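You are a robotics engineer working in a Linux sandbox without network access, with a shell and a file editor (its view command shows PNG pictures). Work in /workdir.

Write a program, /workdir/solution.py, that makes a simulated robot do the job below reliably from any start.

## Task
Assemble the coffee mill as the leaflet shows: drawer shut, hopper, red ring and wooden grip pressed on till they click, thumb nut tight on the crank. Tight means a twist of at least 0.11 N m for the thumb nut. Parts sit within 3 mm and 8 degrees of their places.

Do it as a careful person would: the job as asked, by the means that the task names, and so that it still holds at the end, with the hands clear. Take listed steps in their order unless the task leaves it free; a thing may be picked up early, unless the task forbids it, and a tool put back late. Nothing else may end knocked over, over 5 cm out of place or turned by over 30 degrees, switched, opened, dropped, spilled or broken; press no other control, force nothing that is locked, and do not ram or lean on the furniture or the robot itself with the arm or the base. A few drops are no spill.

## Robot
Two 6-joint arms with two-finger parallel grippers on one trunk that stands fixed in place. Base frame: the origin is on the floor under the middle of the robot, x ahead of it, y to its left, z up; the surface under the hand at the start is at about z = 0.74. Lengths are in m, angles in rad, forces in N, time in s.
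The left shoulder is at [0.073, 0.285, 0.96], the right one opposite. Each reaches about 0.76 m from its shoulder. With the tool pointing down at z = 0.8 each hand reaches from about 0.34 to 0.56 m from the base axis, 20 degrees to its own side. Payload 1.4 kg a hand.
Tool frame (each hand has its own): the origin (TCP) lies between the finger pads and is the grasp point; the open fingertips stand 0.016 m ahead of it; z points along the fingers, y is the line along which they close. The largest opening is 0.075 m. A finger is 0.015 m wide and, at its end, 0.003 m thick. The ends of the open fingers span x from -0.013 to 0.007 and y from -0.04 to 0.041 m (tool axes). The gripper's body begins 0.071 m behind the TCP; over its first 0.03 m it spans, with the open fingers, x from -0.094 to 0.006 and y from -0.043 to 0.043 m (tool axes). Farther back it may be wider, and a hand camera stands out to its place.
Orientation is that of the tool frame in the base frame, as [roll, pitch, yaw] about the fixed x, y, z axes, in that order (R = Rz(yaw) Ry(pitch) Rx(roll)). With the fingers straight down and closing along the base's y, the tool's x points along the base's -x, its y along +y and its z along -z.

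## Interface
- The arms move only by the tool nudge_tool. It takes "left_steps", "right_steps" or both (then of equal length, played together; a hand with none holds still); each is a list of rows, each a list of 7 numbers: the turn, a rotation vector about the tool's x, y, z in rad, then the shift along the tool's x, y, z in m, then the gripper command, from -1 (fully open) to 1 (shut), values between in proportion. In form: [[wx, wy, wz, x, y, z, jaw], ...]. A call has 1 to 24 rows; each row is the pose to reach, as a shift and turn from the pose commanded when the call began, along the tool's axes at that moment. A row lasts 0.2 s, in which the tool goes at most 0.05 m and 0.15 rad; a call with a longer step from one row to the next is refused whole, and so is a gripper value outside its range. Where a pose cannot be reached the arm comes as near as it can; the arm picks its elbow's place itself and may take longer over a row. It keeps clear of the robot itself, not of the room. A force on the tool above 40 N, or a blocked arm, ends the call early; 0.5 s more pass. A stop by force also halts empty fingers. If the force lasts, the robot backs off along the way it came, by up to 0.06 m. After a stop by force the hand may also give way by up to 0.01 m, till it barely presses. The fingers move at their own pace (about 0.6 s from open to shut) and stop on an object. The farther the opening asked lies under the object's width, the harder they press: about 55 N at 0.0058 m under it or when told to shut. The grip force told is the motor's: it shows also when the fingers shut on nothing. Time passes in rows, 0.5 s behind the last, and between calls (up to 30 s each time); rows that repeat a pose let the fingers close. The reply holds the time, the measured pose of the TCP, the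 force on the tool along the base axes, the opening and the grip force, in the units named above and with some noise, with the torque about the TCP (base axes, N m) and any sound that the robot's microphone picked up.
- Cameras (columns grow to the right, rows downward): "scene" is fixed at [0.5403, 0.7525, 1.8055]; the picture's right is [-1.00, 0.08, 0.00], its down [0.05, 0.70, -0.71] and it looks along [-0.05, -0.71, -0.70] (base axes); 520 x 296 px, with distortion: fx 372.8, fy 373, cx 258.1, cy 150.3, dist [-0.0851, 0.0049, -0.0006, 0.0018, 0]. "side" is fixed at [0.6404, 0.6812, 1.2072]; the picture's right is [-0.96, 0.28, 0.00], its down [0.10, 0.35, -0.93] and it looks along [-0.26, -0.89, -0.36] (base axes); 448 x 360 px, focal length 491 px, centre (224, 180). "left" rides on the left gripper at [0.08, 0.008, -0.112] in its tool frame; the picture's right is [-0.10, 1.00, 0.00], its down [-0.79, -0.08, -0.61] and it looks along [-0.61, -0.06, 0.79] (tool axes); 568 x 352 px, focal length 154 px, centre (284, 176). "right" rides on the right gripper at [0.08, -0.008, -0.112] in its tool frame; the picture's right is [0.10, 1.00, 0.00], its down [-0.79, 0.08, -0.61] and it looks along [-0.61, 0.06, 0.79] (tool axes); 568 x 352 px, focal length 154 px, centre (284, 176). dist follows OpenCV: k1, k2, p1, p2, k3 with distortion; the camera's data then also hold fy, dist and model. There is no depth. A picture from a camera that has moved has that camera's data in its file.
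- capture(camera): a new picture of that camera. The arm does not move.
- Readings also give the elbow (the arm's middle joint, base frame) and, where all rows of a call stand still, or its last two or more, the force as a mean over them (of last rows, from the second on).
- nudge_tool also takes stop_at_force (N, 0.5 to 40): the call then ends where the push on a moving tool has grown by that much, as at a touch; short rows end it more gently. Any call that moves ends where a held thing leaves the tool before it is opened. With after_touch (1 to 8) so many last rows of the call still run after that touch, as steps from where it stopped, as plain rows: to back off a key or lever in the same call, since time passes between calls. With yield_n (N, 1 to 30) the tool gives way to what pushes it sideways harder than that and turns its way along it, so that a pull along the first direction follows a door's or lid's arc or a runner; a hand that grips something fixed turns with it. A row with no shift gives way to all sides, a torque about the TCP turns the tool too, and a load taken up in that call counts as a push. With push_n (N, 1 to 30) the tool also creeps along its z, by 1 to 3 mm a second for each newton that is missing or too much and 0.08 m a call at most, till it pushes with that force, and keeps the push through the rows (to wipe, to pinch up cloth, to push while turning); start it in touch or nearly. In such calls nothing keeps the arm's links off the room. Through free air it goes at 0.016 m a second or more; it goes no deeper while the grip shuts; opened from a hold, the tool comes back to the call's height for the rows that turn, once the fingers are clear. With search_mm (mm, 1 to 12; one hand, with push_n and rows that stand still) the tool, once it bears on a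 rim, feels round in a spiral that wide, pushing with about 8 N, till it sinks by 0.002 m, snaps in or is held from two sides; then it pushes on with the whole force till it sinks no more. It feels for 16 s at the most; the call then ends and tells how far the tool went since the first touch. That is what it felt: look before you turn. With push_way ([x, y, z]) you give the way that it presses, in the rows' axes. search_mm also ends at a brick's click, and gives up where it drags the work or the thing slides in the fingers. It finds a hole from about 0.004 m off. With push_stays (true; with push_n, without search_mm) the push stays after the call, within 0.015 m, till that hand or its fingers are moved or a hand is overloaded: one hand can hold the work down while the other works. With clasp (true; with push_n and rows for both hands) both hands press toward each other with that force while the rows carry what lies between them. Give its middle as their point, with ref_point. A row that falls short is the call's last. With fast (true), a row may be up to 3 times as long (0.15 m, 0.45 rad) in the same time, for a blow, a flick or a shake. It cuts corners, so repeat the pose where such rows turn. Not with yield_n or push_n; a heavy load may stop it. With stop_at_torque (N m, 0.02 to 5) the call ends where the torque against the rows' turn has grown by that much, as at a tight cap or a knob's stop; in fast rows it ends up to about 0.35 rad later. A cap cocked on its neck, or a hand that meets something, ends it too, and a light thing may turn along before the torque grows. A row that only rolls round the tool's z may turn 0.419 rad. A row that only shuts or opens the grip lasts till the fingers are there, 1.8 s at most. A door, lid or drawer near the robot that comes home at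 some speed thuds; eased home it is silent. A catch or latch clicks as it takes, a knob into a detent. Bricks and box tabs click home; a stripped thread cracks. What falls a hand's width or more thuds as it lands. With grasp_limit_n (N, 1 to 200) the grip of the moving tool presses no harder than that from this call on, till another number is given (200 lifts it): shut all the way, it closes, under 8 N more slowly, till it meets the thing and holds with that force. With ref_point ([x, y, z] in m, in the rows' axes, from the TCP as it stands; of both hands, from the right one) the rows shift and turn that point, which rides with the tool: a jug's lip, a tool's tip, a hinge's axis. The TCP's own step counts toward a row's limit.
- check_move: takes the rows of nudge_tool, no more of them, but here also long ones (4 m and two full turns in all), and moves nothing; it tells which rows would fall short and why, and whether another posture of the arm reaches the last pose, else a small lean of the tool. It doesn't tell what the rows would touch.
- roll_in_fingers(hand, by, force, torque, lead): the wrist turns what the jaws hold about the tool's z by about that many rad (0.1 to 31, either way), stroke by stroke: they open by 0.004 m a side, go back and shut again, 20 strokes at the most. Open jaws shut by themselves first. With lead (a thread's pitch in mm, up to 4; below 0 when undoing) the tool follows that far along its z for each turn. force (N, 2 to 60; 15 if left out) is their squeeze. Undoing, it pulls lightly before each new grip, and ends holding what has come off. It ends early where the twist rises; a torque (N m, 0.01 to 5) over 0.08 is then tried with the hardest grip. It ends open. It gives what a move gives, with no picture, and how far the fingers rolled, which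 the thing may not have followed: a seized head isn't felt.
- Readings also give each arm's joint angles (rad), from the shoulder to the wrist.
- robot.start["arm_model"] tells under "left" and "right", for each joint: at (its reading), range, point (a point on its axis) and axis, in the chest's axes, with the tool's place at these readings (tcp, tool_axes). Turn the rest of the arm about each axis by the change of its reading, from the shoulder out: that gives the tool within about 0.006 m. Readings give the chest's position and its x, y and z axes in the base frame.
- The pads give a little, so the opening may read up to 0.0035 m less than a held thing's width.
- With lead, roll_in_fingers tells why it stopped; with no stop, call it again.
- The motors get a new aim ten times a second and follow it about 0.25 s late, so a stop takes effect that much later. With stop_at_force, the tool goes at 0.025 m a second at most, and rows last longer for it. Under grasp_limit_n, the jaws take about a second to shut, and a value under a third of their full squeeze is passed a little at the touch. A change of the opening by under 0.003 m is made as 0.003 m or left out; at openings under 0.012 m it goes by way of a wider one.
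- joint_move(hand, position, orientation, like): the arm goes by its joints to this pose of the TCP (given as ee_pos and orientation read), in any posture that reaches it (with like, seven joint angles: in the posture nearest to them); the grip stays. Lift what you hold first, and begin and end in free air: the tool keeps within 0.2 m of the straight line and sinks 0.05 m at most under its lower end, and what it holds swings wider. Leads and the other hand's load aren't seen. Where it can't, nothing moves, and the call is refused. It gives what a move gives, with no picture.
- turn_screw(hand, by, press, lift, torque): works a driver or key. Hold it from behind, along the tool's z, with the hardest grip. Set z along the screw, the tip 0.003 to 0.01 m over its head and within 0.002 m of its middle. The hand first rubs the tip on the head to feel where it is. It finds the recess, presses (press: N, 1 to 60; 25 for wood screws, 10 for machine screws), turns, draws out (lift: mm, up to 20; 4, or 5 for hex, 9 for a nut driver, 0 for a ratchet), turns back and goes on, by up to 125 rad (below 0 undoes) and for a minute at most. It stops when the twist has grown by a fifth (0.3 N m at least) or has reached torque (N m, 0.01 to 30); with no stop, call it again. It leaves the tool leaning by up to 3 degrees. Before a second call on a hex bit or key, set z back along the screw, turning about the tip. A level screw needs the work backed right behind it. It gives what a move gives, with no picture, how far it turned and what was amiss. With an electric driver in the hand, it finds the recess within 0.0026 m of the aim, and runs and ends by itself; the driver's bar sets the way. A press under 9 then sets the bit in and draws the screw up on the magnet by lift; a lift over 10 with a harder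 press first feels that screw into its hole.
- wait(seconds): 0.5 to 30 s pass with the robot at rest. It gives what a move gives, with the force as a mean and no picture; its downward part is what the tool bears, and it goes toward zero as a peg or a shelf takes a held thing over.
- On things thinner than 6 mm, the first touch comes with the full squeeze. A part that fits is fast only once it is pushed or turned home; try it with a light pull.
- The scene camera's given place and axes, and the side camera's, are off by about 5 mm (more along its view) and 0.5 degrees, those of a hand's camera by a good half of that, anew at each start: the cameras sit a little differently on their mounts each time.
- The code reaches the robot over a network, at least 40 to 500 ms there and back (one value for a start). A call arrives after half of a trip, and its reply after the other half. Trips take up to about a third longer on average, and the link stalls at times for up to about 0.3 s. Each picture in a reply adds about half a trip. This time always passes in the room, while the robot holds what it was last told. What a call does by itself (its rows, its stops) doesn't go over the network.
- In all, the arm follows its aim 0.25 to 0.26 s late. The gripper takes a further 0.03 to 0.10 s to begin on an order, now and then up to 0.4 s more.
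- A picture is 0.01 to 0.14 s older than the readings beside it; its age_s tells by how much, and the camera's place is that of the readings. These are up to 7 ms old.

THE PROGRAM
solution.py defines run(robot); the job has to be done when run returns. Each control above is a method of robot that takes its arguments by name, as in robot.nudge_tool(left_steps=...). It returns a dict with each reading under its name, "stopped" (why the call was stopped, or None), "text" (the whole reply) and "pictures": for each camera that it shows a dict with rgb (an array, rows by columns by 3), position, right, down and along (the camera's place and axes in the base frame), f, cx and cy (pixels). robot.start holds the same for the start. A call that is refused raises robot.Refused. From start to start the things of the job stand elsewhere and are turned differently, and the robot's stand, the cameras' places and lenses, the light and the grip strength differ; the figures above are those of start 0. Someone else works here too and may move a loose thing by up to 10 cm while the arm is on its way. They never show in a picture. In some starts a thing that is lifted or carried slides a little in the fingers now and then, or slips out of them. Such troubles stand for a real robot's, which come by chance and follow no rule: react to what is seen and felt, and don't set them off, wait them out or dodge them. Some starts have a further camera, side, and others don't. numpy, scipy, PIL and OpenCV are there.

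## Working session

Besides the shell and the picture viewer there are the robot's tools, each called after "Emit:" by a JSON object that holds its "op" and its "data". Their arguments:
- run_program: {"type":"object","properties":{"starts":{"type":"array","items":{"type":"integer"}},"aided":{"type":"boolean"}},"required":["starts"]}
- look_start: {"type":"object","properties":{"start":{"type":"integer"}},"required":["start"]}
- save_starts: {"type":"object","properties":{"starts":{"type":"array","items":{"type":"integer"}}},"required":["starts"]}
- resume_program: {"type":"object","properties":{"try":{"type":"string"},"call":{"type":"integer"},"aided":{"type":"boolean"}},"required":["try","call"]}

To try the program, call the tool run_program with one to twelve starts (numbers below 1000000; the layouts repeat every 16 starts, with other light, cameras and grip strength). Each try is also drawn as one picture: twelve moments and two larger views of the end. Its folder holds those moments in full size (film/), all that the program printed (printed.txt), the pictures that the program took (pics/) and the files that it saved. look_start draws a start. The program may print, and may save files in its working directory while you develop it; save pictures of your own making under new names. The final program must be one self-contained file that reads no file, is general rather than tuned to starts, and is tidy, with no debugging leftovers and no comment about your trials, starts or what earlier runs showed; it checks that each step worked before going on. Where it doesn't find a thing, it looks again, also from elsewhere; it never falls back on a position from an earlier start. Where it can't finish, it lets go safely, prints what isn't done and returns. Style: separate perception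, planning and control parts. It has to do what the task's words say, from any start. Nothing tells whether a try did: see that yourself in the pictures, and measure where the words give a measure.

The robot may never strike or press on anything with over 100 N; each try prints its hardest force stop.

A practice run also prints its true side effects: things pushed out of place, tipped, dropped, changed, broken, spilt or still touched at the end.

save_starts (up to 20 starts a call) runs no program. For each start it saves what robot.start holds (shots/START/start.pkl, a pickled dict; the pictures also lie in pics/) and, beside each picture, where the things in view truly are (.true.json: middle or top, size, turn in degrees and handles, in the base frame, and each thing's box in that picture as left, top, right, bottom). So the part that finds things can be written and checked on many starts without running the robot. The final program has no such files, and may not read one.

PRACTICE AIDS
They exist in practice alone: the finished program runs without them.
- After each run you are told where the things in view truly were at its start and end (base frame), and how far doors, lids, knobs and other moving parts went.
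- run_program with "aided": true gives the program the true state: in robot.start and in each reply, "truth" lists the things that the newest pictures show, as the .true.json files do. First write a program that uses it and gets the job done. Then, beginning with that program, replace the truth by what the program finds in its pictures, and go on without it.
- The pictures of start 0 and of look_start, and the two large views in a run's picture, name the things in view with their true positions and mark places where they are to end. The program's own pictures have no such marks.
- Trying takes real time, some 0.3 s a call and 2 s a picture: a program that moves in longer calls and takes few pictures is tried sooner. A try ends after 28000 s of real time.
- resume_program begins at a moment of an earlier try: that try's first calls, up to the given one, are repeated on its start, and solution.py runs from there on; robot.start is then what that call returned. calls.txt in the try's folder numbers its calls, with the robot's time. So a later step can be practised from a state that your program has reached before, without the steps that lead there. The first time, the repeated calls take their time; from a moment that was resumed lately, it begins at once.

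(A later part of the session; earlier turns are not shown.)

```bash
cd /workdir && cat src/h_assembly.py
```

```text
# ======================================================================================
# Assembly
# ======================================================================================

# Where a part ends on its base (mm), the turns (degrees) in which it fits, the heights above
# its seat (mm) at which it is brought into line, and whether it is pressed on till it clicks.
Seat = namedtuple("Seat", "base point turns stops clicks")
SEATS = {
    "burr": Seat("box", (0, 0, 84.4), ALONG_X, (17,), False),
    "shaft": Seat("box", (0, 0, 58), ALL_ROUND[::2], (54, 32), False),
    "hopper": Seat("box", (0, 0, 84.4), ALONG_X, (108, 60), True),
    "ring": Seat("shaft", (0, 0, 88), ALL_ROUND, (42,), True),
    "crank": Seat("shaft", (0, 0, 101.5), ALONG_X + ALONG_Y, (27,), False),
    "nut": Seat("shaft", (0, 0, 111.5), ALL_ROUND, (16.5,), False),
    "grip": Seat("crank", (CRANK_LENGTH, 0, 10.1), ALL_ROUND, (19,), True),
}
DRAWER_HOME, DRAWER_KNOB = np.array([0, -20.5, 9.8]) * MM, np.array([0, -65, 30]) * MM
THREAD_START, THREAD_PITCH, STROKE = 5.5 * MM, 0.8 * MM, 210 * DEG
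TIGHT, FREE_RUNNING, WRIST_FRICTION, SLIP_LEVER = 0.11, 0.1, 0.08, 6.9 * MM
GRIP_AND_CRANK = 46.5 * MM


class Wrench:
    """Work on the shaft: one hand turns it from above, the other holds the crank back and feels the twist."""

    def __init__(self, handler):
        self.handler, self.world, self.planner = handler, handler.world, handler.planner
        if "nut" in self.world.group("box"):
            self.find_crank()
        hub = self.hub()
        for hand in HANDS[::-1]:
            self.backstop = self.planner.backstop(OTHER[hand], hub + 7 * MM * UP)
            if self.backstop is not None and self.planner.reaches_over(hand, hub + 55 * MM * UP):
                break
        else:
            raise NoWay("the nut's place is out of reach")
        self.arm, self.other = handler.arms[hand], handler.arms[OTHER[hand]]
        self.first = bearing(hand, hub) + STROKE / 2
        self.heading, self.height = self.first, 0.0
        self.unloaded = None

    def hub(self):
        return apply(self.world.pose("shaft"), np.array(SEATS["crank"].point) * MM)

    def axis(self, height):
        """The point of the shaft's axis that far above the nut's seat."""
        return apply(self.world.pose("shaft"), np.array(SEATS["nut"].point) * MM) + height * UP

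    def tools(self, headings):
        return pose(tool_axes(headings, 0.0), self.axis(self.height + 19 * MM))

    def come_to(self, arm, opening, target, before):
        """Brings a hand to a pose at the mill, with a look from the pose before it."""
        self.handler.travel(arm, arm.joints_for(before), opening)
        arm.settle(before, 2 * MM, 1)
        on_box = inv(self.world.pose("box")) @ target
        self.handler.look(*HANDS)
        target = self.world.pose("box") @ on_box
        arm.slide(target, 5 * MM)
        if arm.settle(target, MM, 1) > 6 * MM:
            raise Setback("something is in the %s hand's way" % arm.hand)
        arm.settle(target, MM, 3)
        return target

    def block(self):
        self.come_to(self.other, 4 * MM, self.backstop, raised(self.backstop, LIFT))
        self.unloaded = self.other.tool[:3, 3]

    def come_to_nut(self):
        self.heading = self.first
        self.come_to(self.arm, 44 * MM, self.tools(self.first), raised(self.tools(self.first), LIFT))

    def twist(self):
        """The clockwise twist (N m) that the turning wrist reads."""
        return self.world.readings[self.arm.hand + "_wrist_torque"][2]

    def give(self):
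        """The clockwise twist (N m) that it takes for the crank to push the soft arm aside as far as it has."""
        way = np.cross(unit((self.unloaded - self.axis(0)) * [1, 1, 0]), UP)
        return (self.other.tool[:3, 3] - self.unloaded) @ way / self.other.compliance(way) * CRANK_LENGTH * MM

    def turn_to(self, heading, force=0.0):
        arm, fast = self.arm, abs(heading - self.heading) > 3
        headings = np.linspace(self.heading, heading, int(abs(heading - self.heading) / (0.31 if fast else 0.1)) + 3)
        self.heading = heading
        arm.play([arm.aim, *arm.leading_aims(self.tools(headings[1:]), -force * UP)], fast)

    def regrip(self, tolerance=1.2 * MM):
        self.arm.set_jaw(36 * MM)
        self.turn_to(self.first)
        self.arm.settle(self.tools(self.first), tolerance, 2)

    def run_down(self):
        """Long strokes with fingers that slip when the nut is snug."""
        stiff_strokes = 0
        for stroke in range(20):
            self.arm.set_jaw(0, 8 if stroke < 2 else 16)
            self.turn_to(self.first - STROKE, 1.5 if stroke == 0 else 0)
            stiff_strokes = stiff_strokes + 1 if self.twist() > FREE_RUNNING else stiff_strokes / 2
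            self.height = max(self.height - THREAD_PITCH * STROKE / (2 * np.pi), 0)
            self.regrip(2.5 * MM)
            if stroke > 1 and stiff_strokes > 1.2:
                return
        raise Setback("the nut doesn't come to a seat")

    def tighten(self):
        """Short turns with the full grip, till the twist rises sharply or stays at what the fingers can hold."""
        self.arm.open_to(0)
        near_slipping = 0.9 * SLIP_LEVER * min(self.world.readings[self.arm.hand + "_grip_force"], 58)
        twists, peaks = [], [self.give()] * 2
        for _ in range(70):
            if self.heading < self.first - STROKE + 7 * DEG:
                self.regrip()
                self.arm.open_to(0)
            self.turn_to(self.heading - 6 * DEG)
            twists.append(self.twist())
            peaks.append(max(self.give(), peaks[-1]))
            hard = np.greater(twists, near_slipping)
            at_stop = hard[-1] and (peaks[-1] > peaks[-3] + 0.035 or hard.sum() > 5)
            if at_stop or len(twists) > 7 and max(twists[-7:]) < FREE_RUNNING:
                break
        self.turn_to(self.heading + 6 * DEG)
        self.arm.open_to(44 * MM)
        if sorted(twists[-7:])[-2:][0] < TIGHT + WRIST_FRICTION:
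            raise Setback("the nut doesn't get tight")

    def find_crank(self):
        """The crank's direction, wherever it has been turned to."""
        world, lookout = self.world, self.handler.lookout
        world.forget("crank")
        world.loosen("box", spread(3, 0, 0, 2))
        try:
            views = self.handler.look(*HANDS)
        finally:
            world.put("crank", shift(self.hub()), np.ones(6), world.things["box"])
        place = lookout.finder.best_turn("crank", views, np.arange(0, 360, 5) * DEG)
        world.put("crank", place, spread(0.5, 0.5, 1, 4), world.things["box"])
        if world.follow(views).get("crank", 0) < WELL_SEEN:
            raise Setback("the crank can't be made out")
        return yaw_of(world.pose("crank"))

    def pinch(self):
        """Squeezes the wooden grip and the crank's end together, so that nothing levers on the shaft."""
        middle = apply(self.world.pose("crank"), [CRANK_LENGTH * MM, 0, GRIP_AND_CRANK / 2])
        target = self.planner.pinch(self.other.hand, middle)
        self.come_to(self.other, FULL_OPENING, target, target @ BACK_OFF)
        self.other.set_jaw(0, 40)
        self.other.play([self.other.aim] * 8)
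        if abs(self.other.opening - GRIP_AND_CRANK) > 6 * MM:
            raise Setback("the fingers didn't get the wooden grip")

    def point_crank(self):
        """Turns shaft and crank clockwise by the nut, till the crank points as in the leaflet."""
        self.handler.park(self.other)
        self.come_to_nut()
        for _ in range(7):
            turn = (self.find_crank() - yaw_of(self.world.pose("box")) + 2.5 * DEG) % (2 * np.pi) - 2.5 * DEG
            if turn < 2.5 * DEG:
                return self.arm.slide(raised(self.arm.tool, LIFT))
            self.regrip()
            self.arm.set_jaw(0, 16)
            self.turn_to(self.first - min(turn if turn < 20 * DEG else turn - 6 * DEG, 170 * DEG))
            self.arm.open_to(44 * MM)
        raise Setback("the crank doesn't point the right way")


class Assembly:
    """The steps of the leaflet. Each checks its result, and can be begun again after a setback."""

    def __init__(self, handler):
        self.handler, self.world, self.planner = handler, handler.world, handler.planner
        self.site = self.wrench = None
        self.grip_clicked = False

    def steps(self):
        """What is to be done, the part that it needs, and how."""
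        fits = [("fit the " + name, name, functools.partial(self.fit, name)) for name in ("burr", "shaft", "hopper", "ring", "crank")]
        return [("stand the box ready", "box", self.stand_box), ("shut the drawer", "drawer", self.fit_drawer), *fits,
                ("tighten the nut", "nut", self.fit_nut), ("put the grip on", "grip", self.fit_grip),
                ("press the grip home", "box", self.press_grip), ("point the crank", "box", lambda: self.wrench.point_crank())]

    def stand_box(self):
        """Stands the box where both hands reach over it."""
        for _ in range(8):
            if self.site is not None and norm(difference(self.world.pose("box"), self.site) * [1, 1, 1, 0, 0, 0.1]) < 0.025:
                return
            plan, in_way = self.planner.site()
            if in_way and not self.world.holder("box"):
                name = self.handler.held.name if self.handler.held else in_way[0]
                self.handler.move(name, self.planner.stopover(name, None, [(room, plan.goal) for room in rooms_against(name)]))
            else:
                if self.handler.held and not self.world.holder("box"):
                    self.handler.put_away()
                self.handler.move("box", plan)
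                self.site = plan.goal
        raise Setback("no room for the box")

    def offset(self, name, base, point):
        """Where a part is from a point of its base, along the base's axes."""
        return (inv(self.world.pose(base)) @ self.world.pose(name))[:3, 3] - point

    def fit_drawer(self):
        if "drawer" not in self.world.group("box"):
            self.stand_box()
            self.start_drawer()
        self.shut_drawer()

    def start_drawer(self):
        handler, world = self.handler, self.world

        def place(out, above=0.0):
            nose_down = rot_x(-0.015 if out > 85 * MM else 0)
            return world.pose("box") @ pose(nose_down, DRAWER_HOME + [0, -out, above])

        handler.fetch("drawer", (world.pose("box") @ DRAWER_MOUTH)[None], LIFT)
        arm = handler.held.arm
        handler.carry(place(114 * MM, 15 * MM))
        handler.align(lambda: place(109 * MM, 6 * MM), 3 * MM)
        handler.align(lambda: place(98.5 * MM, 5 * MM), MM)
        arm.slide(handler.tool_for(place(95.5 * MM, -MM)), 2 * MM)
        force, swing = world.pose("box")[:3, 1] - UP, np.array([2 * MM, 0, 0, 0, 0.03, 0.01])
        if handler.insert(place, 46 * MM, force, swing, (0, 59 * MM, 0)) > 55 * MM:
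            arm.slide(handler.tool_for(place(112 * MM, 2 * MM)), 3 * MM)
            raise Setback("the drawer sticks")
        arm.bear(0)
        handler.release(world.pose("drawer"), spread(1.5, 3, 3, 2), "box")

    def shut_drawer(self):
        handler, world = self.handler, self.world
        hand, R = self.planner.poke(world.pose("box"), apply(world.pose("box"), DRAWER_HOME + DRAWER_KNOB))
        arm = handler.arms[hand]

        def at_knob(out, above=0.0):
            return pose(R, apply(world.pose("box"), DRAWER_HOME + DRAWER_KNOB + [0, -out, above]))

        handler.park(handler.arms[OTHER[hand]])
        arm.open_to(0)
        for force in (4, 7, 10):
            before = 14 * MM - self.offset("drawer", "box", DRAWER_HOME)[1]
            handler.travel(arm, arm.joints_for(at_knob(before, 45 * MM)))
            arm.slide(at_knob(before))
            arm.settle(at_knob(before), 1.5 * MM)
            arm.slide(at_knob(8 * MM), 4 * MM)
            arm.slide(at_knob(0), MM)
            arm.push(arm.joints_for(at_knob(0)), force * world.pose("box")[:3, 1])
            pushed = world.pose("box") @ shift((inv(world.pose("box")) @ arm.tool)[1, 3] * np.eye(3)[1])
            arm.slide(at_knob(25 * MM, 5 * MM))
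            arm.slide(at_knob(25 * MM, 50 * MM))
            world.loosen("box", spread(1.5, 0, 0, 1))
            world.put("drawer", pushed @ shift([0, -DRAWER_KNOB[1], DRAWER_HOME[2]]), spread(1.5, 0.5, 0.5, 0.5),
                      world.things["box"])
            handler.look(*HANDS)
            if self.offset("drawer", "box", DRAWER_HOME)[1] > -1.5 * MM:
                return
        raise Setback("the drawer isn't shut")

    def seat_poses(self, name):
        seat = SEATS[name]
        return pose(rot_z(np.array(seat.turns) * DEG), np.array(seat.point) * MM)

    def fit(self, name):
        if name not in self.world.group("box"):
            self.put_on(name)
        self.check_seated(name)

    def put_on(self, name):
        handler, world, seat = self.handler, self.world, SEATS[name]
        mill, stops = world.group("box"), np.array(seat.stops) * MM
        if name == "burr":
            self.stand_box()
        choices = self.seat_poses(name)
        home = choices[handler.fetch(name, world.pose(seat.base) @ choices, stops[0] + 14 * MM, mill)]
        arm = handler.held.arm

        def place(height):
            T = world.pose(seat.base) @ raised(home, height)
            if name == "hopper" and height > 20 * MM:
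                T[:2, 3] = apply(world.pose("shaft"), [0, 0, 0.12])[:2]
            return T

        handler.carry(place(stops[0] + 14 * MM))
        meeting = apply(place(stops[-1]), [0, 0, 30 * MM if name in ("hopper", "shaft") else 0])
        handler.watch(meeting, [name, *mill], [place(height) for height in (0, 0.05, 0.1)])
        if name in TWO_ENDED and handler.lookout.mend_spin(name, handler.check_hold(OTHER[arm.hand]), 2):
            raise Setback("the %s is turned in the fingers" % name)
        for height in stops[:-1]:
            handler.align(functools.partial(place, height), 2 * MM, OTHER[arm.hand])
            arm.slide(handler.tool_for(place(stops[-1] + 2 * MM)), 5 * MM)
        handler.align(functools.partial(place, stops[-1]), 0.6 * MM, OTHER[arm.hand])
        if name == "grip" and handler.lookout.matches.get("crank", 0) < WELL_SEEN:
            raise Setback("the crank has turned away")
        arm.heard = ""
        swing = np.array([2.5 * MM, 2.5 * MM, 0, 0, 0, 0.18 if name == "crank" else 0.025])
        left = handler.insert(place, (1.5 if seat.clicks else 0.5) * MM, -1.5 * UP, swing)
        if left > (5 if seat.clicks else 2.5) * MM or seat.clicks and name != "grip" and not arm.press_home():
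            arm.slide(handler.tool_for(place(stops[0])), 4 * MM)
            raise Setback("the %s doesn't go home" % name)
        arm.bear(0)
        self.grip_clicked = name == "grip" and "snap" in arm.heard
        turned = difference(world.pose(name), place(0)) * [0, 0, 0, 0, 0, 1]
        sigma = spread(0.5, 0.7, 5 if name == "crank" else 0.7, 2)
        handler.release(twisted(place(0), turned), sigma, "crank" if name == "grip" else "box", 50 * MM)

    def check_seated(self, name):
        self.world.loosen("box", spread(0.5, 0, 0, 0.3))
        self.handler.look(*HANDS)
        if self.handler.lookout.matches.get(name, 1) < 0.3:
            self.handler.write_off(name)
            raise Setback("the %s isn't on its seat" % name)

    def fit_nut(self):
        handler, world = self.handler, self.world
        self.wrench = wrench = Wrench(handler)
        if "nut" in world.group("box"):
            handler.park(wrench.arm)
            wrench.block()
            wrench.height = np.clip((world.pose("nut")[:3, 3] - wrench.axis(0))[2], 0, THREAD_START)
            wrench.come_to_nut()
        else:
            self.start_nut()
        wrench.run_down()
        wrench.tighten()
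        world.put("nut", shift(wrench.axis(0)), spread(0.4, 1.5, 0.5, 1), world.things["box"])
        wrench.find_crank()
        if self.offset("nut", "shaft", np.array(SEATS["nut"].point) * MM)[2] > 2.5 * MM:
            raise Setback("the nut isn't down")
        for arm in (wrench.arm, wrench.other):
            arm.slide(raised(arm.tool, LIFT))

    def start_nut(self):
        handler, world, wrench = self.handler, self.world, self.wrench
        handler.fetch("nut", world.pose("shaft") @ self.seat_poses("nut"), 28 * MM, world.group("box"), [wrench.arm.hand])

        def place(height):
            T = shift(wrench.axis(height))
            return T @ pose(rot_z(wrench.first + np.pi - yaw_of(handler.tool_for(T))))

        handler.park(wrench.arm)
        wrench.block()
        handler.carry(place(28 * MM))
        handler.align(functools.partial(place, SEATS["nut"].stops[0] * MM), 0.6 * MM, wrench.other.hand)
        swing = np.array([1.5 * MM, 1.5 * MM, 0, 0, 0, 0])
        if handler.insert(place, THREAD_START + 0.5 * MM, -UP, swing) > THREAD_START + 2.5 * MM:
            raise Setback("the nut doesn't go over the shaft's end")
        world.put("nut", world.pose("nut"), spread(0.3, 3, 0.3, 1), world.things["box"])
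        handler.held, wrench.arm.load, wrench.height = None, 0.0, THREAD_START

    def fit_grip(self):
        if self.handler.lookout.matches.get("crank", 1) < WELL_SEEN:
            self.wrench.find_crank()
        if "grip" not in self.world.group("box"):
            self.world.loosen("crank", spread(0, 0, 0, 5))
            self.put_on("grip")
        self.world.loosen("crank", spread(0, 0, 0, 3))
        self.check_seated("grip")

    def press_grip(self):
        wrench, holder = self.wrench, self.wrench.other
        self.handler.park(wrench.arm)
        holder.heard = ""
        try:
            wrench.pinch()
        finally:
            self.grip_clicked |= "snap" in holder.heard
        if not self.grip_clicked:
            raise Setback("the grip hasn't clicked")
        holder.open_to(FULL_OPENING)
        holder.slide(holder.tool @ BACK_OFF)


ATTEMPTS = 8


def attempt(handler, task, part, step, troubles):
    """Tries one step till it has worked; tells whether it has."""
    for count in range(ATTEMPTS):
        try:
            if count:
                handler.recover()
            handler.find_missing()
            if not handler.world.known >= {part, "box"}:
                raise Setback("not found: " + ", ".join(handler.world.missing()))
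            step()
            return True
        except troubles as trouble:
            print("Setback in trying to %s: %s" % (task, trouble))
    return False


def let_go(handler, troubles):
    """Sets down what is held and takes the hands away."""
    for count in range(3):
        with contextlib.suppress(*troubles):
            if count or handler.held:
                handler.recover()
            if handler.held:
                handler.put_away()
            for arm in handler.arms.values():
                handler.park(arm)
            return


def run(robot):
    troubles = (Setback, robot.Refused)
    handler = Handler(robot)
    to_do = Assembly(handler).steps()
    handler.take_stock()
    while to_do and attempt(handler, *to_do[0], troubles):
        del to_do[0]
    let_go(handler, troubles)
    print("Not done: " + ", ".join(task for task, _, _ in to_do) if to_do else "The mill is assembled.")
```

```bash
cd /workdir && cat src/f_control.py && sed -n '/def backstop/,$p' src/e_planning.py && grep -n "BACKSTOP_OPENING\|BACK_OFF\|^LIFT" src/*.py
```

```text
# ======================================================================================
# Control
# ======================================================================================

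STIFFNESS = np.array([80.0, 80, 80, 10, 10, 10])
FRICTION_LAG = np.array([0.005, 0.015, 0.008, 0.009, 0.007, 0.006])
SHAKE = FRICTION_LAG * [1, 1, -1, -1, -1, 1]
ROW_SHIFT, ROW_TURN, ROWS_PER_CALL = 0.048, 0.145, 24
GENTLE_SQUEEZE, FULL_SQUEEZE = 15, 200


class Arm:
    """Drives one arm by joint vectors. The joints are springs with dry friction."""

    def __init__(self, robot, world, hand, arms):
        self.robot, self.world, self.hand, self.arms = robot, world, hand, arms
        self.aim = self.q
        self.droop = np.zeros(6)
        self.jaw, self.squeeze, self.load = -1.0, FULL_SQUEEZE, 0.0
        self.heard = ""

    @property
    def q(self):
        return self.world.links[self.hand].q

    @property
    def tool(self):
        return self.world.tool(self.hand)

    @property
    def opening(self):
        return self.world.opening[self.hand]

    def joints_for(self, T):
        return self.world.joints_for(self.hand, T)

    def rows_between(self, start, end, pace):
        step = difference(forward(self.hand, end), forward(self.hand, start))
        if norm(step[:3]) < pace * ROW_SHIFT and norm(step[3:]) < pace * ROW_TURN:
            return [end]
        return self.rows_between(start, (start + end) / 2, pace) + self.rows_between((start + end) / 2, end, pace)

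    def play(self, aims, fast=False):
        """Commands these joint vectors, one to a row."""
        aims = [self.aim, *within_limits(np.array(aims), 0.06)]
        aims = [q for pair in zip(aims, aims[1:]) for q in self.rows_between(*pair, 3 if fast else 1)]
        for batch in batches(aims, ROWS_PER_CALL):
            steps = inv(forward(self.hand, self.aim)) @ forward(self.hand, batch)
            rows = np.c_[rot_log(steps[:, :3, :3]), steps[:, :3, 3], np.full(len(batch), self.jaw)].round(9)
            reply = self.robot.nudge_tool(**{self.hand + "_steps": rows.tolist()}, fast=fast, grasp_limit_n=self.squeeze)
            self.world.take_readings(reply)
            self.heard += reply["text"]
            self.aim = batch[-1]
            if reply["stopped"]:
                for arm in self.arms.values():
                    arm.aim = arm.q
                raise Setback(reply["stopped"])
            if "out of reach" in reply["text"]:
                self.world.take_readings(self.robot.wait(seconds=1.5))
                self.aim = self.aims_for(self.q)
                raise NoWay("the %s arm fell short" % self.hand)

    def set_jaw(self, width, squeeze=FULL_SQUEEZE):
        self.jaw, self.squeeze = 1 - 2 * min(width / FULL_OPENING, 1), squeeze

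    def open_to(self, width, squeeze=FULL_SQUEEZE):
        self.set_jaw(width, squeeze)
        self.play([self.aim] * 2)

    def strain(self, q, force):
        """How far the aims have to lie beyond the joints for the tool to push with this force."""
        work = forward(self.hand, q[..., None, :] + 1e-6 * np.eye(7, 6, -1))[..., :3, 3] @ force
        return (work[..., 1:] - work[..., :1]) * 1e6 / STIFFNESS

    def aims_for(self, q):
        return q + self.droop + self.strain(q, self.load * UP)

    def follow(self, waypoints, step):
        ends = [self.q, *waypoints]
        self.play(self.aims_for(np.vstack([joint_line(self.hand, a, b, step) for a, b in zip(ends, ends[1:])] + ends[-1:])))

    def leading_aims(self, tools, force=0 * UP):
        """Aims that take the tool through these poses: each is ahead of its joint by the lag of friction."""
        q, leads = self.joints_for(np.array(tools)), [0]
        for step in np.diff(np.vstack([self.q, q]), axis=0):
            leads.append(np.clip(leads[-1] + 2 * step, -0.8 * FRICTION_LAG, 0.8 * FRICTION_LAG))
        return self.aims_for(q) + leads[1:] + self.strain(q, force)

    def slide(self, T, step=8 * MM, force=0 * UP):
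        """Moves the tool along a straight line."""
        way = difference(T, self.tool)
        parts = np.linspace(0, 1, int(max(norm(way[:3]), 0.1 * norm(way[3:])) / step) + 2)[1:]
        self.play(self.leading_aims([twisted(self.tool, part * way) for part in parts], force))

    def push(self, q, force):
        """Builds up a force on what the tool touches with the joints at q."""
        self.play(np.linspace(self.aim, self.aims_for(q) + self.strain(q, force), 5)[1:])

    def press_home(self):
        """Presses down, harder and harder, till it clicks; tells whether it did."""
        q, height = self.q, self.tool[2, 3]
        for force in range(4, 37, 4):
            if "snap" not in self.heard and self.tool[2, 3] > height - 9 * MM:
                self.push(q, -force * UP)
        self.push(q, -2 * UP)
        return "snap" in self.heard

    def bear(self, load):
        """Takes up a weight, or gives it over, without moving."""
        self.load = load
        self.push(self.q, 0 * UP)

    def settle(self, T, tolerance, tries=4):
        """Shakes the joints out of their friction till the tool rests at T; tells how far off it is."""
        q = self.joints_for(T)
        for _ in range(tries):
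            if self.miss(T) < tolerance:
                break
            fading = np.r_[np.linspace(1.6, 0.5, 14) * (-1) ** np.arange(14), 0]
            self.play(self.aims_for(q) + fading[:, None] * SHAKE)
            self.droop = np.clip(self.droop + 0.6 * (q - self.q), -0.03, 0.03)
        return self.miss(T)

    def compliance(self, way):
        """How far the tool gives way in this direction for each newton."""
        return way @ (jacobian(self.hand, self.q) @ self.strain(self.q, way))[:3]

    def miss(self, T):
        return norm(difference(T, self.tool) * [1, 1, 0.7, 0.05, 0.05, 0.05])

    def backstop(self, hand, hub):
        """The tool pose at which the flat hand's upper finger lies across the path of the crank's pin, or None."""
        direction, tilt = grid(-SIDE[hand] * np.arange(0, 121, 15) * DEG, np.arange(62, 79, 4) * DEG)
        R = tool_axes(direction + np.pi - SIDE[hand] * 20 * DEG, tilt) @ rot_z(SIDE[hand] * np.pi / 2)
        pads = pose(R, hub + CRANK_LENGTH * MM * rot_z(direction)[..., 0] + 7 * MM * UP)
        tools = pads @ shift([0, -np.sign(R[0, 2, 1]) * BACKSTOP_OPENING / 2, (5 + 3 * SIDE[hand]) * MM])
        cost = self.ease(hand, [tools, raised(tools, LIFT), tools @ BACK_OFF], BACKSTOP_OPENING, ["nut"]) - 0.1 * tilt
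        return tools[cost.argmin()] if np.isfinite(cost.min()) else None

    def pinch(self, hand, middle):
        """The tool pose at which the flat fingers close on the wooden grip from above and on the crank from below."""
        inward = np.arctan2(*(self.world.pose("crank")[:3, 3] - middle)[1::-1])
        aside, tilt, roll = np.multiply(grid(np.arange(-75, 76, 15), np.arange(62, 81, 3), [-90, 90]), DEG)
        tools = pose(tool_axes(inward + aside, tilt) @ rot_z(roll), middle) @ shift([4 * MM, 0, -MM])
        cost = self.ease(hand, [tools, tools @ BACK_OFF], FULL_OPENING, ["grip", "crank"])
        if np.isinf(cost.min()):
            raise NoWay("the crank's end is out of reach")
        return tools[(cost + 10 * (tilt - 76 * DEG) ** 2 + 0.3 * aside ** 2).argmin()]

    def reaches_over(self, hand, point):
        return joint_room(self.world.joints_for(hand, pose(tool_axes(bearing(hand, point), 0.0), point))) > LEAST_ROOM

    def poke(self, box, point):
        """The hand, and its axes, that best pushes along the box's y at this point with the flat of its fingers."""
        heading, tilt = grid(yaw_of(box) + np.array([0, np.pi]), np.arange(-24, 37, 6) * DEG)
        R = tool_axes(heading, tilt)
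        tools = [pose(R, point + box[:3, :3] @ way) for way in ((0, -HOLD_GAP, 0), (0, -0.065, 0), (0, -0.065, 0.05))]
        costs = {hand: self.ease(hand, tools, 0.0, ["drawer"]) + tilt ** 2
                 + 0.2 * norm(self.world.joints_for(hand, tools[2]) - self.world.links[hand].q) for hand in HANDS}
        hand = min(HANDS, key=lambda h: costs[h].min())
        if np.isinf(costs[hand].min()):
            raise NoWay("the drawer's knob is out of reach")
        return hand, R[costs[hand].argmin()]
src/e_planning.py:82:LIFT, RAKE_WAY, BACKSTOP_OPENING, DEAD_END = 40 * MM, 70 * MM, 30 * MM, 10.0
src/e_planning.py:84:BACK_OFF = shift([0, 0, -40 * MM])
src/e_planning.py:372:        tools = pads @ shift([0, -np.sign(R[0, 2, 1]) * BACKSTOP_OPENING / 2, (5 + 3 * SIDE[hand]) * MM])
src/e_planning.py:373:        cost = self.ease(hand, [tools, raised(tools, LIFT), tools @ BACK_OFF], BACKSTOP_OPENING, ["nut"]) - 0.1 * tilt
src/e_planning.py:381:        cost = self.ease(hand, [tools, tools @ BACK_OFF], FULL_OPENING, ["grip", "crank"])
src/g_handling.py:140:            arm.slide(arm.tool @ BACK_OFF)
src/h_assembly.py:146:        self.come_to(self.other, FULL_OPENING, target, target @ BACK_OFF)
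src/h_assembly.py:368:        holder.slide(holder.tool @ BACK_OFF)
```

```bash
cd /workdir && cat exp/dbg.py && cat t22.py t23.py t24.py t25.py | head -150
```

```text
# ---------------------------------------------------------------- development shim
import pickle, builtins, time, traceback, copy
np.set_printoptions(precision=1, suppress=True, linewidth=200)
NAMES={'mill box':'box','grounds drawer':'drawer','ring burr':'burr','burr shaft':'shaft','shaft block':'stand','crank':'crank','bean hopper':'hopper','grind ring':'ring','thumb nut':'nut','wooden grip':'grip','leaflet':'leaflet'}
PER={'stand':90,'hopper':180,'burr':180,'ring':1,'nut':1,'grip':1,'shaft':90}
_out=[]
def say(*a):
    if not _out: _out.append(open('out.txt','w'))
    builtins.print('%3d'%len(Spy.log),*a,file=_out[0],flush=True)
def print(*a): say('PRINT',*a)
def extra_text(r):
    return ' / '.join(l for l in r['text'].split('\n') if not l.startswith(('time','left_','right_','chest','taken','left joints allow','right joints allow')))
class Abort(BaseException): pass
class Spy:
    t0=None; limit=1300
    log=[]; truth={}; world=None; handler=None
    def __init__(s,robot):
        Spy.t0=time.time()
        try:
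            import signal
            def stop(*a): raise Abort('alarm')
            signal.signal(signal.SIGALRM,stop); signal.alarm(4800)
        except Exception as e: say('no alarm',e)
        s.robot=robot; s.start=robot.start; s.Refused=robot.Refused; s.note(robot.start)
    def note(s,r):
        for t in r.get('truth') or []: Spy.truth[NAMES.get(t['name'],t['name'])]=t
    def __getattr__(s,name):
        def call(**k):
            if len(Spy.log)>Spy.limit or time.time()-Spy.t0>4500: raise Abort('budget')
            r=getattr(s.robot,name)(**k); s.note(r)
            e={a:b for a,b in r.items() if a!='pictures'}
            e['pictures']={c:{**p,'rgb':cv2.imencode('.png',p['rgb'])[1]} for c,p in (r.get('pictures') or {}).items()}
            Spy.log.append(dict(call=name,args=k,reply=e,world=snapshot() if name=='capture' else None))
            if extra_text(r): say('   >>',extra_text(r)[:300])
            return r
        return call
    def dump(s):
        say('wall %.0f cpu %.0f'%(time.time()-Spy.t0,time.process_time()))
        w=Spy.world
        pickle.dump(dict(start=dict(s.start),log=Spy.log,table=np.packbits(w.table),fix=[b.pose for b in w.fixtures],marks=MARKS),open('log.pkl','wb'))
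MARKS={}
def snapshot():
    w=Spy.world
    return None if w is None else dict(frames=[(None if f.parent is None else w.frames.index(f.parent),f.value) for f in w.frames],cov=w.cov.copy(),known=set(w.known),q={h:w.links[h].q for h in HANDS},opening=dict(w.opening))
def versus(name):
    world=Spy.world
    if name not in Spy.truth: return name
    t=Spy.truth[name]; T=world.pose(name); c=apply(T,SHAPES[name].middle)
    return '%s e-t %s yaw %.0f tilt %.0f/%s foot %.0f'%(name,(c-t['centre'])*1e3,wrap(yaw_of(T)-t['yaw']*DEG,PER.get(name,360)*DEG)/DEG,lean_of(T)/DEG,t['tilt'],(t['foot_top_z'][0]-TABLE_Z)*1e3)
def describe(name,p):
    T=p.goal@p.grasp.tool
    return f"{name} {p.hand} cost {p.cost:.1f} tilt {np.degrees(np.arctan2(-T[2,0],-T[2,2])):.0f} width {p.grasp.width*1e3:.0f} from {Spy.world.pose(name)[:2,3]*1e3} goal {p.goal[:3,3]*1e3} yaw {np.degrees(yaw_of(p.goal)):.0f}"
def hook(cls,method,before=None,after=None):
    f=getattr(cls,method)
    def g(s,*a,**k):
        if before: before(s,*a)
        r=f(s,*a,**k)
        if after: after(s,r,*a)
        return r
    setattr(cls,method,g)
def tru():
    t=Spy.truth
    if 'nut' not in t or 'shaft' not in t: return ''
    return 'nutz %.0f c %.0f s-c %.0f n-s %.0f tilt %s box %s %s'%(t['nut']['foot_top_z'][0]*1e3-740,t['crank']['yaw'],wrap(t['shaft']['yaw']-t['crank']['yaw'],90),wrap(t['nut']['yaw']-t['shaft']['yaw'],360),t['crank']['tilt'],t['box']['centre'][:2],t['box']['yaw'])
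def verdict():
    t=Spy.truth
    if len(t)<9: return ''
    b=t['box']; R=rot_z(b['yaw']*DEG); o=[]
    for n in ('drawer','burr','shaft','hopper','ring','crank','nut','grip'):
        p=(np.array(t[n]['centre'])-b['centre'])@R*1e3
        o.append('%s %.0f,%.0f,%.0f/%.0f/%s'%(n[:2],p[0],p[1],t[n]['foot_top_z'][0]*1e3-740,wrap(t[n]['yaw']-b['yaw'],PER.get(n,360)),t[n]['tilt']))
    return ' '.join(o)
def _init(s,r,*a): Spy.world=s.world; Spy.handler=s
hook(Handler,'__init__',after=_init)
def _look(s,r,*c):
    bad=' '.join('%s %.2f'%(k,v) for k,v in s.matches.items() if v<.55)
    if bad: say('  look',*c,bad)
hook(Lookout,'look',after=_look)
hook(Lookout,'try_find',after=lambda s,r,n,v,f: say('  find','%.2f col %.2f'%(r,f.score),len(v),versus(n)) if f.score and (len(Spy.log)>45 or r<.7) else None)
_sc=[]
hook(Finder,'outline_scores',after=lambda s,r,n,v,p: len(p)==1 and _sc.append('%d:%d'%(round(lean_of(p[0])/DEG),r[0])))
hook(Lookout,'reconsider',before=lambda *a: _sc.clear(),after=lambda s,r,n,v: say('  flip [%s]'%' '.join(_sc),versus(n)))
hook(Lookout,'take_stock',after=lambda s,r,v: say('STOCK missing',s.world.missing(),len(s.world.fixtures),'box yaw',versus('box')))
hook(Handler,'pick',before=lambda s,n,p: say('PICK',describe(n,p)),after=lambda s,r,n,p: say('  lifted w %.1f'%(s.held.arm.opening*1e3),versus(n)))
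hook(Handler,'align',after=lambda s,r,target,*a: say('  aligned',difference(s.world.pose(s.held.name),target())[:3]*1e3,versus(s.held.name),versus('box')[:26]))
hook(Handler,'insert',after=lambda s,r,*a: say('  inserted left %.1f'%(r*1e3),versus(s.held.name)))
hook(Assembly,'check_seated',after=lambda s,r,n: say('SEATED',versus(n),'match %.2f'%s.handler.lookout.matches.get(n,-1),s.offset(n,'box',0)*1e3))
hook(Assembly,'shut_drawer',after=lambda s,r: say('SHUT',versus('drawer'),s.offset('drawer','box',DRAWER_HOME)*1e3))
hook(Wrench,'twist',after=lambda s,r: say('    twist %.3f Mz %.2f'%(s.give(),r),tru()))
hook(Wrench,'find_crank',after=lambda s,r: say('    crank %.1f'%(r/DEG),tru()))
for m in ('run_down','tighten','pinch','point_crank'): hook(Wrench,m,after=lambda s,r,*a,m=m: say(' ',m,s.arm.hand,'w %.1f'%(s.other.opening*1e3),tru()))
_attempt=attempt
def attempt(handler,name,*a):
    MARKS[name]=dict(snapshot(),call=len(Spy.log),arms={h:(a.aim,a.droop,a.jaw) for h,a in handler.arms.items()})
    if name==STOP_AT: raise Abort('stop at')
    return _attempt(handler,name,*a)
STOP_AT=None
_run=run
def run(robot):
    spy=Spy(robot)
    try: _run(spy)
    except BaseException: say(traceback.format_exc())
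    say('VERDICT',verdict()); spy.dump()
import sys,re,glob
for r in sys.argv[1:]:
  for f in sorted(glob.glob('runs/'+r+'/out.txt')):
    rows=[];cut=0
    for l in open(f):
        m=re.search(r'twist (\S+) Mz (\S+) nutz (\S+) c (\S+) s-c (\S+) n-s (\S+) tilt (\S+)',l)
        if m: rows.append([float(x) for x in m.groups()])
        if ' run_down' in l: cut=len(rows)
    if not rows: continue
    tot=[0]
    for a,b in zip(rows,rows[1:]): tot.append(tot[-1]+((a[5]-b[5]+20)%360-20))
    def s(i): return '%d:%d/%d/%d'%(tot[i]-tot[-1],rows[i][1]*100,rows[i][0]*100,rows[i][4])
    idx=list(range(cut,len(rows))); idx=idx[:-6][::max(1,len(idx)//5)]+idx[-6:]
    print(f[5:-8],' '.join(s(i) for i in range(max(cut-5,0),cut)),'|',' '.join(map(s,idx)))
import sys,re,glob
for r in sys.argv[1:]:
  for f in sorted(glob.glob('runs/'+r+'/out.txt')):
    rows=[];cut=0;pre=''
    for l in open(f):
        m=re.search(r'twist (\S+) Mz (\S+) nutz (\S+) c (\S+) s-c (\S+) n-s (\S+) tilt (\S+)',l)
        if m: rows.append([float(x) for x in m.groups()])
        if ' run_down' in l: cut=len(rows)
        if 'SEATED crank' in l: pre=re.search(r'tilt \S+ foot \d+',l).group(0)
    if not rows: continue
    tot=[0]
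    for a,b in zip(rows,rows[1:]): tot.append(tot[-1]+((a[5]-b[5]+20)%360-20))
    print(f[5:-8],pre,'total',tot[-1],'z',[int(r[2])-169 for r in rows[:cut]],'tilt',[int(r[6]) for r in rows[:cut]],'s-c',[int(r[4]) for r in rows[:cut]])
import sys,re,glob
from lg2 import *
ims=[];lab=[]
for r in sys.argv[1:]:
  for f in sorted(glob.glob('runs/'+r)):
    txt=open(f+'/out.txt').read()
    m=re.search(r'(\d+) +run_down (\w+).*s-c (\S+)',txt)
    if not m: continue
    end=int(m.group(1)); o=OTHER[m.group(2)]; d=load(f[5:])
    calls=[int(x) for x in re.findall(r'(\d+) +twist',txt) if int(x)<=end]
    c0=[i for i in caps(d) if i<calls[0]][-1]; w=world_at(d,c0); hub=apply(w.pose('shaft'),[0,0,.1015]); rows=[]
    for c in calls:
        rep=d['log'][c-1]['reply']; w.take_readings(rep); t=truth_at(d,c-1)
        rows.append(np.r_[(w.tool(o)[:3,3]-hub)@rot_z(t['crank']['yaw']*DEG)*1e3,rep[o+'_wrist_force'][2],t['crank']['yaw']])
    rows=np.array(rows); R=rot_z(-t['crank']['yaw']*DEG)@w.tool(o)[:3,:3]
    print(f[5:],'A' if int(m.group(3))>-8 else 'B',o,'pos',rows[-1,:3].round(),'z',R[:,2].round(1),'dz',(rows[5:,2]-rows[0,2]).round(1),'dc',(rows[5:,4]-rows[5,4]).astype(int))
    if f[-2:] in ('t1','33','31','34') and '027' in f:
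        for i in [i for i in caps(d) if i>end][:2]:
            w=world_at(d,i); v=view(d,i); v.pose=w.cameras[v.camera].pose; c=hub+.06*rot_z(t['crank']['yaw']*DEG)[:,0]; half=v.focal[0]/v.local(c[None])[0,2]*.075
            ims.append(cv2.resize(crop(v,w,c,half,160/half,0),(320,320))); lab.append(f[9:]+' '+v.camera)
mont(ims,'v/a.png',4,labels=lab)
import sys,glob
from lg2 import *
for f in sorted(glob.glob('runs/02[167]*')):
    d=load(f[5:]); m=d['marks'].get('tighten the nut')
    if not m: continue
    w=full_world(d,[i for i in caps(d) if i<m['call']][-1]); P=Planner.__new__(Planner); P.world=w; hub=apply(w.pose('shaft'),[0,0,.1015]); o=[]
    for h in HANDS:
        T=P.backstop(h,hub); ok=P.reaches_over(OTHER[h],hub+.055*UP)
        if T is None: o.append(h+' none'); continue
        q=w.joints_for(h,np.array([T,raised(T,LIFT),T@BACK_OFF])); v=T[:3,3]-hub
        tl=pose(tool_axes(bearing(OTHER[h],hub)+np.linspace(-1,1,30)*STROKE/2,0.),hub+.029*UP)
        g=gaps(w.arm_shapes(OTHER[h],w.joints_for(OTHER[h],tl),.036),w.arm_shapes(h,w.joints_for(h,raised(T,.005)),.03),.05).min()
        g2=gaps(w.arm_shapes(OTHER[h],w.joints_for(OTHER[h],tl),.024),w.arm_shapes(h,w.joints_for(h,raised(T,.008)@BACK_OFF),.03),.05).min()
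        o.append('%s%s dir %.0f tilt %.0f room %s cl %.0f arms %.0f %.0f'%(h,'' if ok else '(X)',np.arctan2(v[1],v[0])/DEG,np.arccos(-T[2,2])/DEG,joint_room(q),P.clearance(h,q[:1],.03,['nut'],other_parked=True)[0]*1e3,g*1e3,g2*1e3))
    print(f[5:],hub[:2],' | '.join(o))
```

```bash
cd /workdir && sed -n '/def ease/,/^$/p' src/e_planning.py && grep -n '"crank"' -A6 src/b_shapes.py | head -30 && python t23.py '027*' && python t22.py '027*'
```

```text
    def ease(self, hand, tools, opening, touching):
        """For stacks of tool poses that the hand goes through in turn: the cost of their tightness."""
        q = self.world.joints_for(hand, np.array(tools))
        room, gap = joint_room(q).min(0), np.zeros(q.shape[1])
        if (room > LEAST_ROOM).any():
            gap[room > LEAST_ROOM] = np.min([self.clearance(hand, row[room > LEAST_ROOM], opening, touching, other_parked=True)
                                             for row in q], axis=0)
        return np.where(gap > HOLD_GAP, 10 * np.maximum(0.16 - room, 0) + 100 * np.maximum(12 * MM - gap, 0), np.inf)

42:    "crank": Shape(
43-        drum(9, (0.3, 10), IRON),
44-        drum(7.8, (0.3, 10), IRON, (CRANK_LENGTH, 0, 0)),
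45-        block((0, CRANK_LENGTH), 5.6, (3.7, 8.6), IRON),
46-        drum(2.9, (10, 23.5), STEEL, (CRANK_LENGTH, 0, 0))),
47-    "nut": Shape(Lathe([(0, 0.3), (11.8, 0.3), (11.8, 11.6), (9.9, 16.5), (5, 18.6), (0, 19)], BRASS),
48-                 drum(3, (0.2, 1), IRON)),
--
51:WEIGHT = {"box": 8.6, "drawer": 0.6, "burr": 0.8, "shaft": 0.7, "hopper": 1.5, "ring": 0.1, "crank": 0.5, "nut": 0.4,
52-          "grip": 0.1}
53-ROUND, TWO_ENDED = ("shaft", "ring", "nut", "grip"), ("burr", "hopper")
54-SHAFT_IN_STAND = shift([0, 0, 5 * MM])
55-
56-# How parts come to rest when they fall over (degrees): the lean, the spins that look different,
57-# and the lean at which the part has to be let go to tip back to the rest before.
--
61:           "crank": [(90, [90, -90], 52), (170, [180], 76)]}
62-RESTS = {name: [Rest(*(np.multiply(angles, DEG) for angles in rest)) for rest in [(0, [0], 0), *TOPPLED.get(name, [])]]
63-         for name in SHAPES}
64-
65-
66-def nearest_rest(name, lean):
67-    return min(RESTS[name], key=lambda rest: abs(rest.lean - lean))
027_start1 tilt 9/9 foot 148 total 1961.0 z [5, 5, 5, 4, 4, 3, 3, 2, 2, 1, 1] tilt [9, 9, 9, 9, 9, 9, 8, 7, 5, 3, 1] s-c [0, -2, -1, -1, -2, -1, -2, -2, -2, -3, -2]
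027_start11 tilt 10/10 foot 148 total 2108.0 z [6, 5, 5, 5, 4, 4, 3, 3, 2, 2, 1, 1, 1] tilt [9, 10, 10, 10, 11, 11, 10, 8, 7, 5, 3, 1, 1] s-c [0, -1, -1, -1, -2, -1, -1, -1, -1, -2, -2, -2, -3]
027_start28 tilt 10/10 foot 147 total 2313.0 z [5, 5, 5, 4, 4, 3, 3, 2, 2, 1, 1, 0] tilt [9, 9, 10, 10, 10, 9, 8, 7, 3, 2, 0, 1] s-c [0, -2, -2, -2, -1, -2, -2, -3, -8, -11, -13, -14]
027_start29 tilt 10/10 foot 147 total 2241.0 z [5, 5, 4, 4, 3, 3, 3, 2, 2, 1, 1, 1] tilt [9, 9, 9, 9, 9, 9, 7, 5, 3, 1, 1, 1] s-c [-1, -2, -2, -2, -2, -2, -4, -6, -9, -12, -13, -13]
027_start30 tilt 9/9 foot 148 total 2059.0 z [5, 5, 5, 4, 4, 3, 3, 2, 2, 1] tilt [10, 10, 10, 10, 10, 9, 8, 7, 5, 3] s-c [-1, -1, -1, -1, -1, -1, -2, -2, -3, -2]
027_start31 tilt 10/10 foot 148 total 2121.0 z [6, 5, 5, 4, 4, 3, 3, 2, 2, 1, 1, 1] tilt [10, 10, 10, 10, 10, 10, 9, 7, 5, 3, 2, 1] s-c [-1, 0, -1, -1, -1, -1, -1, -1, -1, -1, -1, -2]
027_start32 tilt 10/10 foot 147 total 2359.0 z [6, 5, 5, 4, 4, 3, 3, 2, 2, 1, 1, 1, 1] tilt [10, 9, 9, 9, 9, 9, 8, 6, 4, 2, 0, 1, 1] s-c [-1, -3, -2, -2, -2, -2, -2, -5, -7, -10, -13, -12, -12]
027_start33 tilt 10/10 foot 147 total 2316.0 z [5, 5, 5, 4, 4, 3, 3, 2, 2, 1, 1, 1, 1, 1] tilt [10, 9, 9, 9, 9, 9, 8, 6, 4, 2, 1, 1, 1, 1] s-c [-1, -2, -2, -2, -2, -2, -2, -6, -8, -10, -12, -12, -12, -13]
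027_start34 tilt 10/10 foot 147 total 2259.0 z [5, 5, 4, 4, 4, 3, 3, 2, 2, 1, 1, 1] tilt [9, 9, 9, 9, 9, 9, 7, 5, 3, 1, 1, 1] s-c [-2, -2, -2, -2, -2, -2, -4, -6, -9, -12, -13, -13]
027_start35 tilt 9/10 foot 147 total 2077.0 z [5, 5, 5, 4, 4, 3, 3, 2, 2, 1, 1, 1] tilt [10, 10, 10, 10, 10, 10, 8, 7, 6, 4, 2, 1] s-c [-1, -1, 0, -1, 0, 0, 0, 0, -1, -1, -1, -2]
027_start36 tilt 10/10 foot 148 total 2073.0 z [6, 5, 5, 4, 4, 3, 3, 2, 2, 1, 1, 1, 1] tilt [10, 10, 9, 10, 10, 10, 8, 7, 5, 3, 1, 1, 1] s-c [-1, -1, -2, -1, -2, -1, -2, -2, -3, -3, -3, -5, -6]
027_start37 tilt 10/10 foot 147 total 2407.0 z [6, 5, 5, 4, 4, 4, 3, 3, 2, 2, 1, 1, 1] tilt [10, 9, 9, 9, 9, 9, 9, 8, 5, 3, 2, 1, 0] s-c [0, -2, -2, -2, -2, -2, -2, -3, -6, -9, -11, -13, -13]
027_start1 -814:5/0/-2 -605:5/0/-2 -396:9/0/-2 -195:12/0/-3 0:15/1/-2 | 0:15/4/-4 0:25/6/-8 -1:33/7/-14 0:31/9/-16 0:41/13/-18
027_start11 -607:8/2/-1 -401:10/2/-2 -194:11/3/-2 0:8/4/-2 0:15/6/-3 | 0:25/7/-5 0:21/8/-10 0:23/10/-14 0:28/12/-17 0:37/14/-18
027_start28 -861:10/0/-3 -656:3/0/-8 -450:1/0/-11 -245:11/0/-13 -52:22/5/-14 | -51:22/4/-16 -35:25/5/-15 -17:19/6/-15 -1:27/8/-15 0:27/9/-16 0:32/9/-16 0:35/12/-18 0:36/14/-20 0:44/16/-22
027_start29 -791:3/-2/-6 -586:5/-2/-9 -380:7/-2/-12 -188:19/2/-13 -181:15/4/-13 | -179:16/4/-13 -140:21/7/-13 -101:28/8/-14 -61:20/12/-14 -22:21/12/-15 -10:23/12/-15 -4:20/12/-15 0:28/13/-16 0:20/13/-16 0:31/11/-16 0:38/18/-17
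027_start30 -1022:6/2/-1 -816:7/2/-2 -609:6/2/-2 -400:12/3/-3 -205:13/4/-2 | -199:6/4/-2 -135:9/6/-3 -70:8/7/-3 -6:6/8/-4 0:44/22/-32 -1:15/15/-1 0:20/15/-6 0:17/15/-12 0:28/16/-16 0:28/19/-21 0:36/22/-24
027_start31 -666:9/2/-1 -459:8/2/-1 -250:13/3/-1 -46:9/3/-1 0:11/4/-2 | 1:18/6/-4 0:21/7/-9 0:25/8/-15 0:32/12/-18
027_start32 -703:3/0/-7 -498:5/0/-10 -292:2/0/-13 -207:11/1/-12 -164:15/3/-12 | -161:18/3/-12 -117:17/7/-13 -71:27/10/-13 -29:37/17/-14 -3:26/22/-14 -3:14/10/-14 -4:27/10/-14 -3:25/11/-14 -3:28/14/-14 -3:28/16/-14 0:35/19/-14
027_start33 -455:7/-2/-10 -266:7/1/-12 -185:9/2/-12 -176:11/3/-12 -174:16/3/-13 | -171:14/3/-13 -127:24/6/-13 -85:25/8/-14 -47:30/13/-14 -10:33/21/-14 -4:25/11/-14 -4:32/13/-15 0:33/14/-14 0:35/19/-16 0:35/20/-19 0:43/22/-23
027_start34 -810:5/-1/-6 -605:3/-1/-9 -400:6/-1/-12 -218:17/0/-13 -186:18/2/-13 | -183:17/3/-13 -132:24/7/-13 -93:28/9/-13 -52:34/14/-14 -6:11/7/-15 0:24/10/-17 0:32/12/-18 0:33/14/-21 0:35/16/-22 0:37/19/-25 0:42/20/-28
027_start35 -677:7/1/0 -470:8/1/-1 -262:15/2/-1 -57:2/3/-1 -1:23/8/-2 | 0:25/11/-3 -1:21/12/-4 -1:26/13/-7 -1:26/14/-11 0:30/14/-16 0:36/17/-18 0:37/19/-19
027_start36 -410:7/0/-3 -202:10/0/-3 0:10/1/-3 0:15/3/-5 0:19/5/-6 | 1:23/5/-9 1:23/7/-14 0:27/9/-16 0:37/12/-18
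027_start37 -835:4/-2/-6 -629:7/-2/-9 -423:3/-2/-11 -218:14/0/-13 -185:19/2/-13 | -182:12/3/-13 -139:20/5/-13 -99:24/7/-14 -60:31/11/-14 -18:23/14/-14 -2:20/6/-15 0:27/8/-15 0:28/10/-16 1:30/12/-17 1:34/13/-18 0:37/18/-20
```

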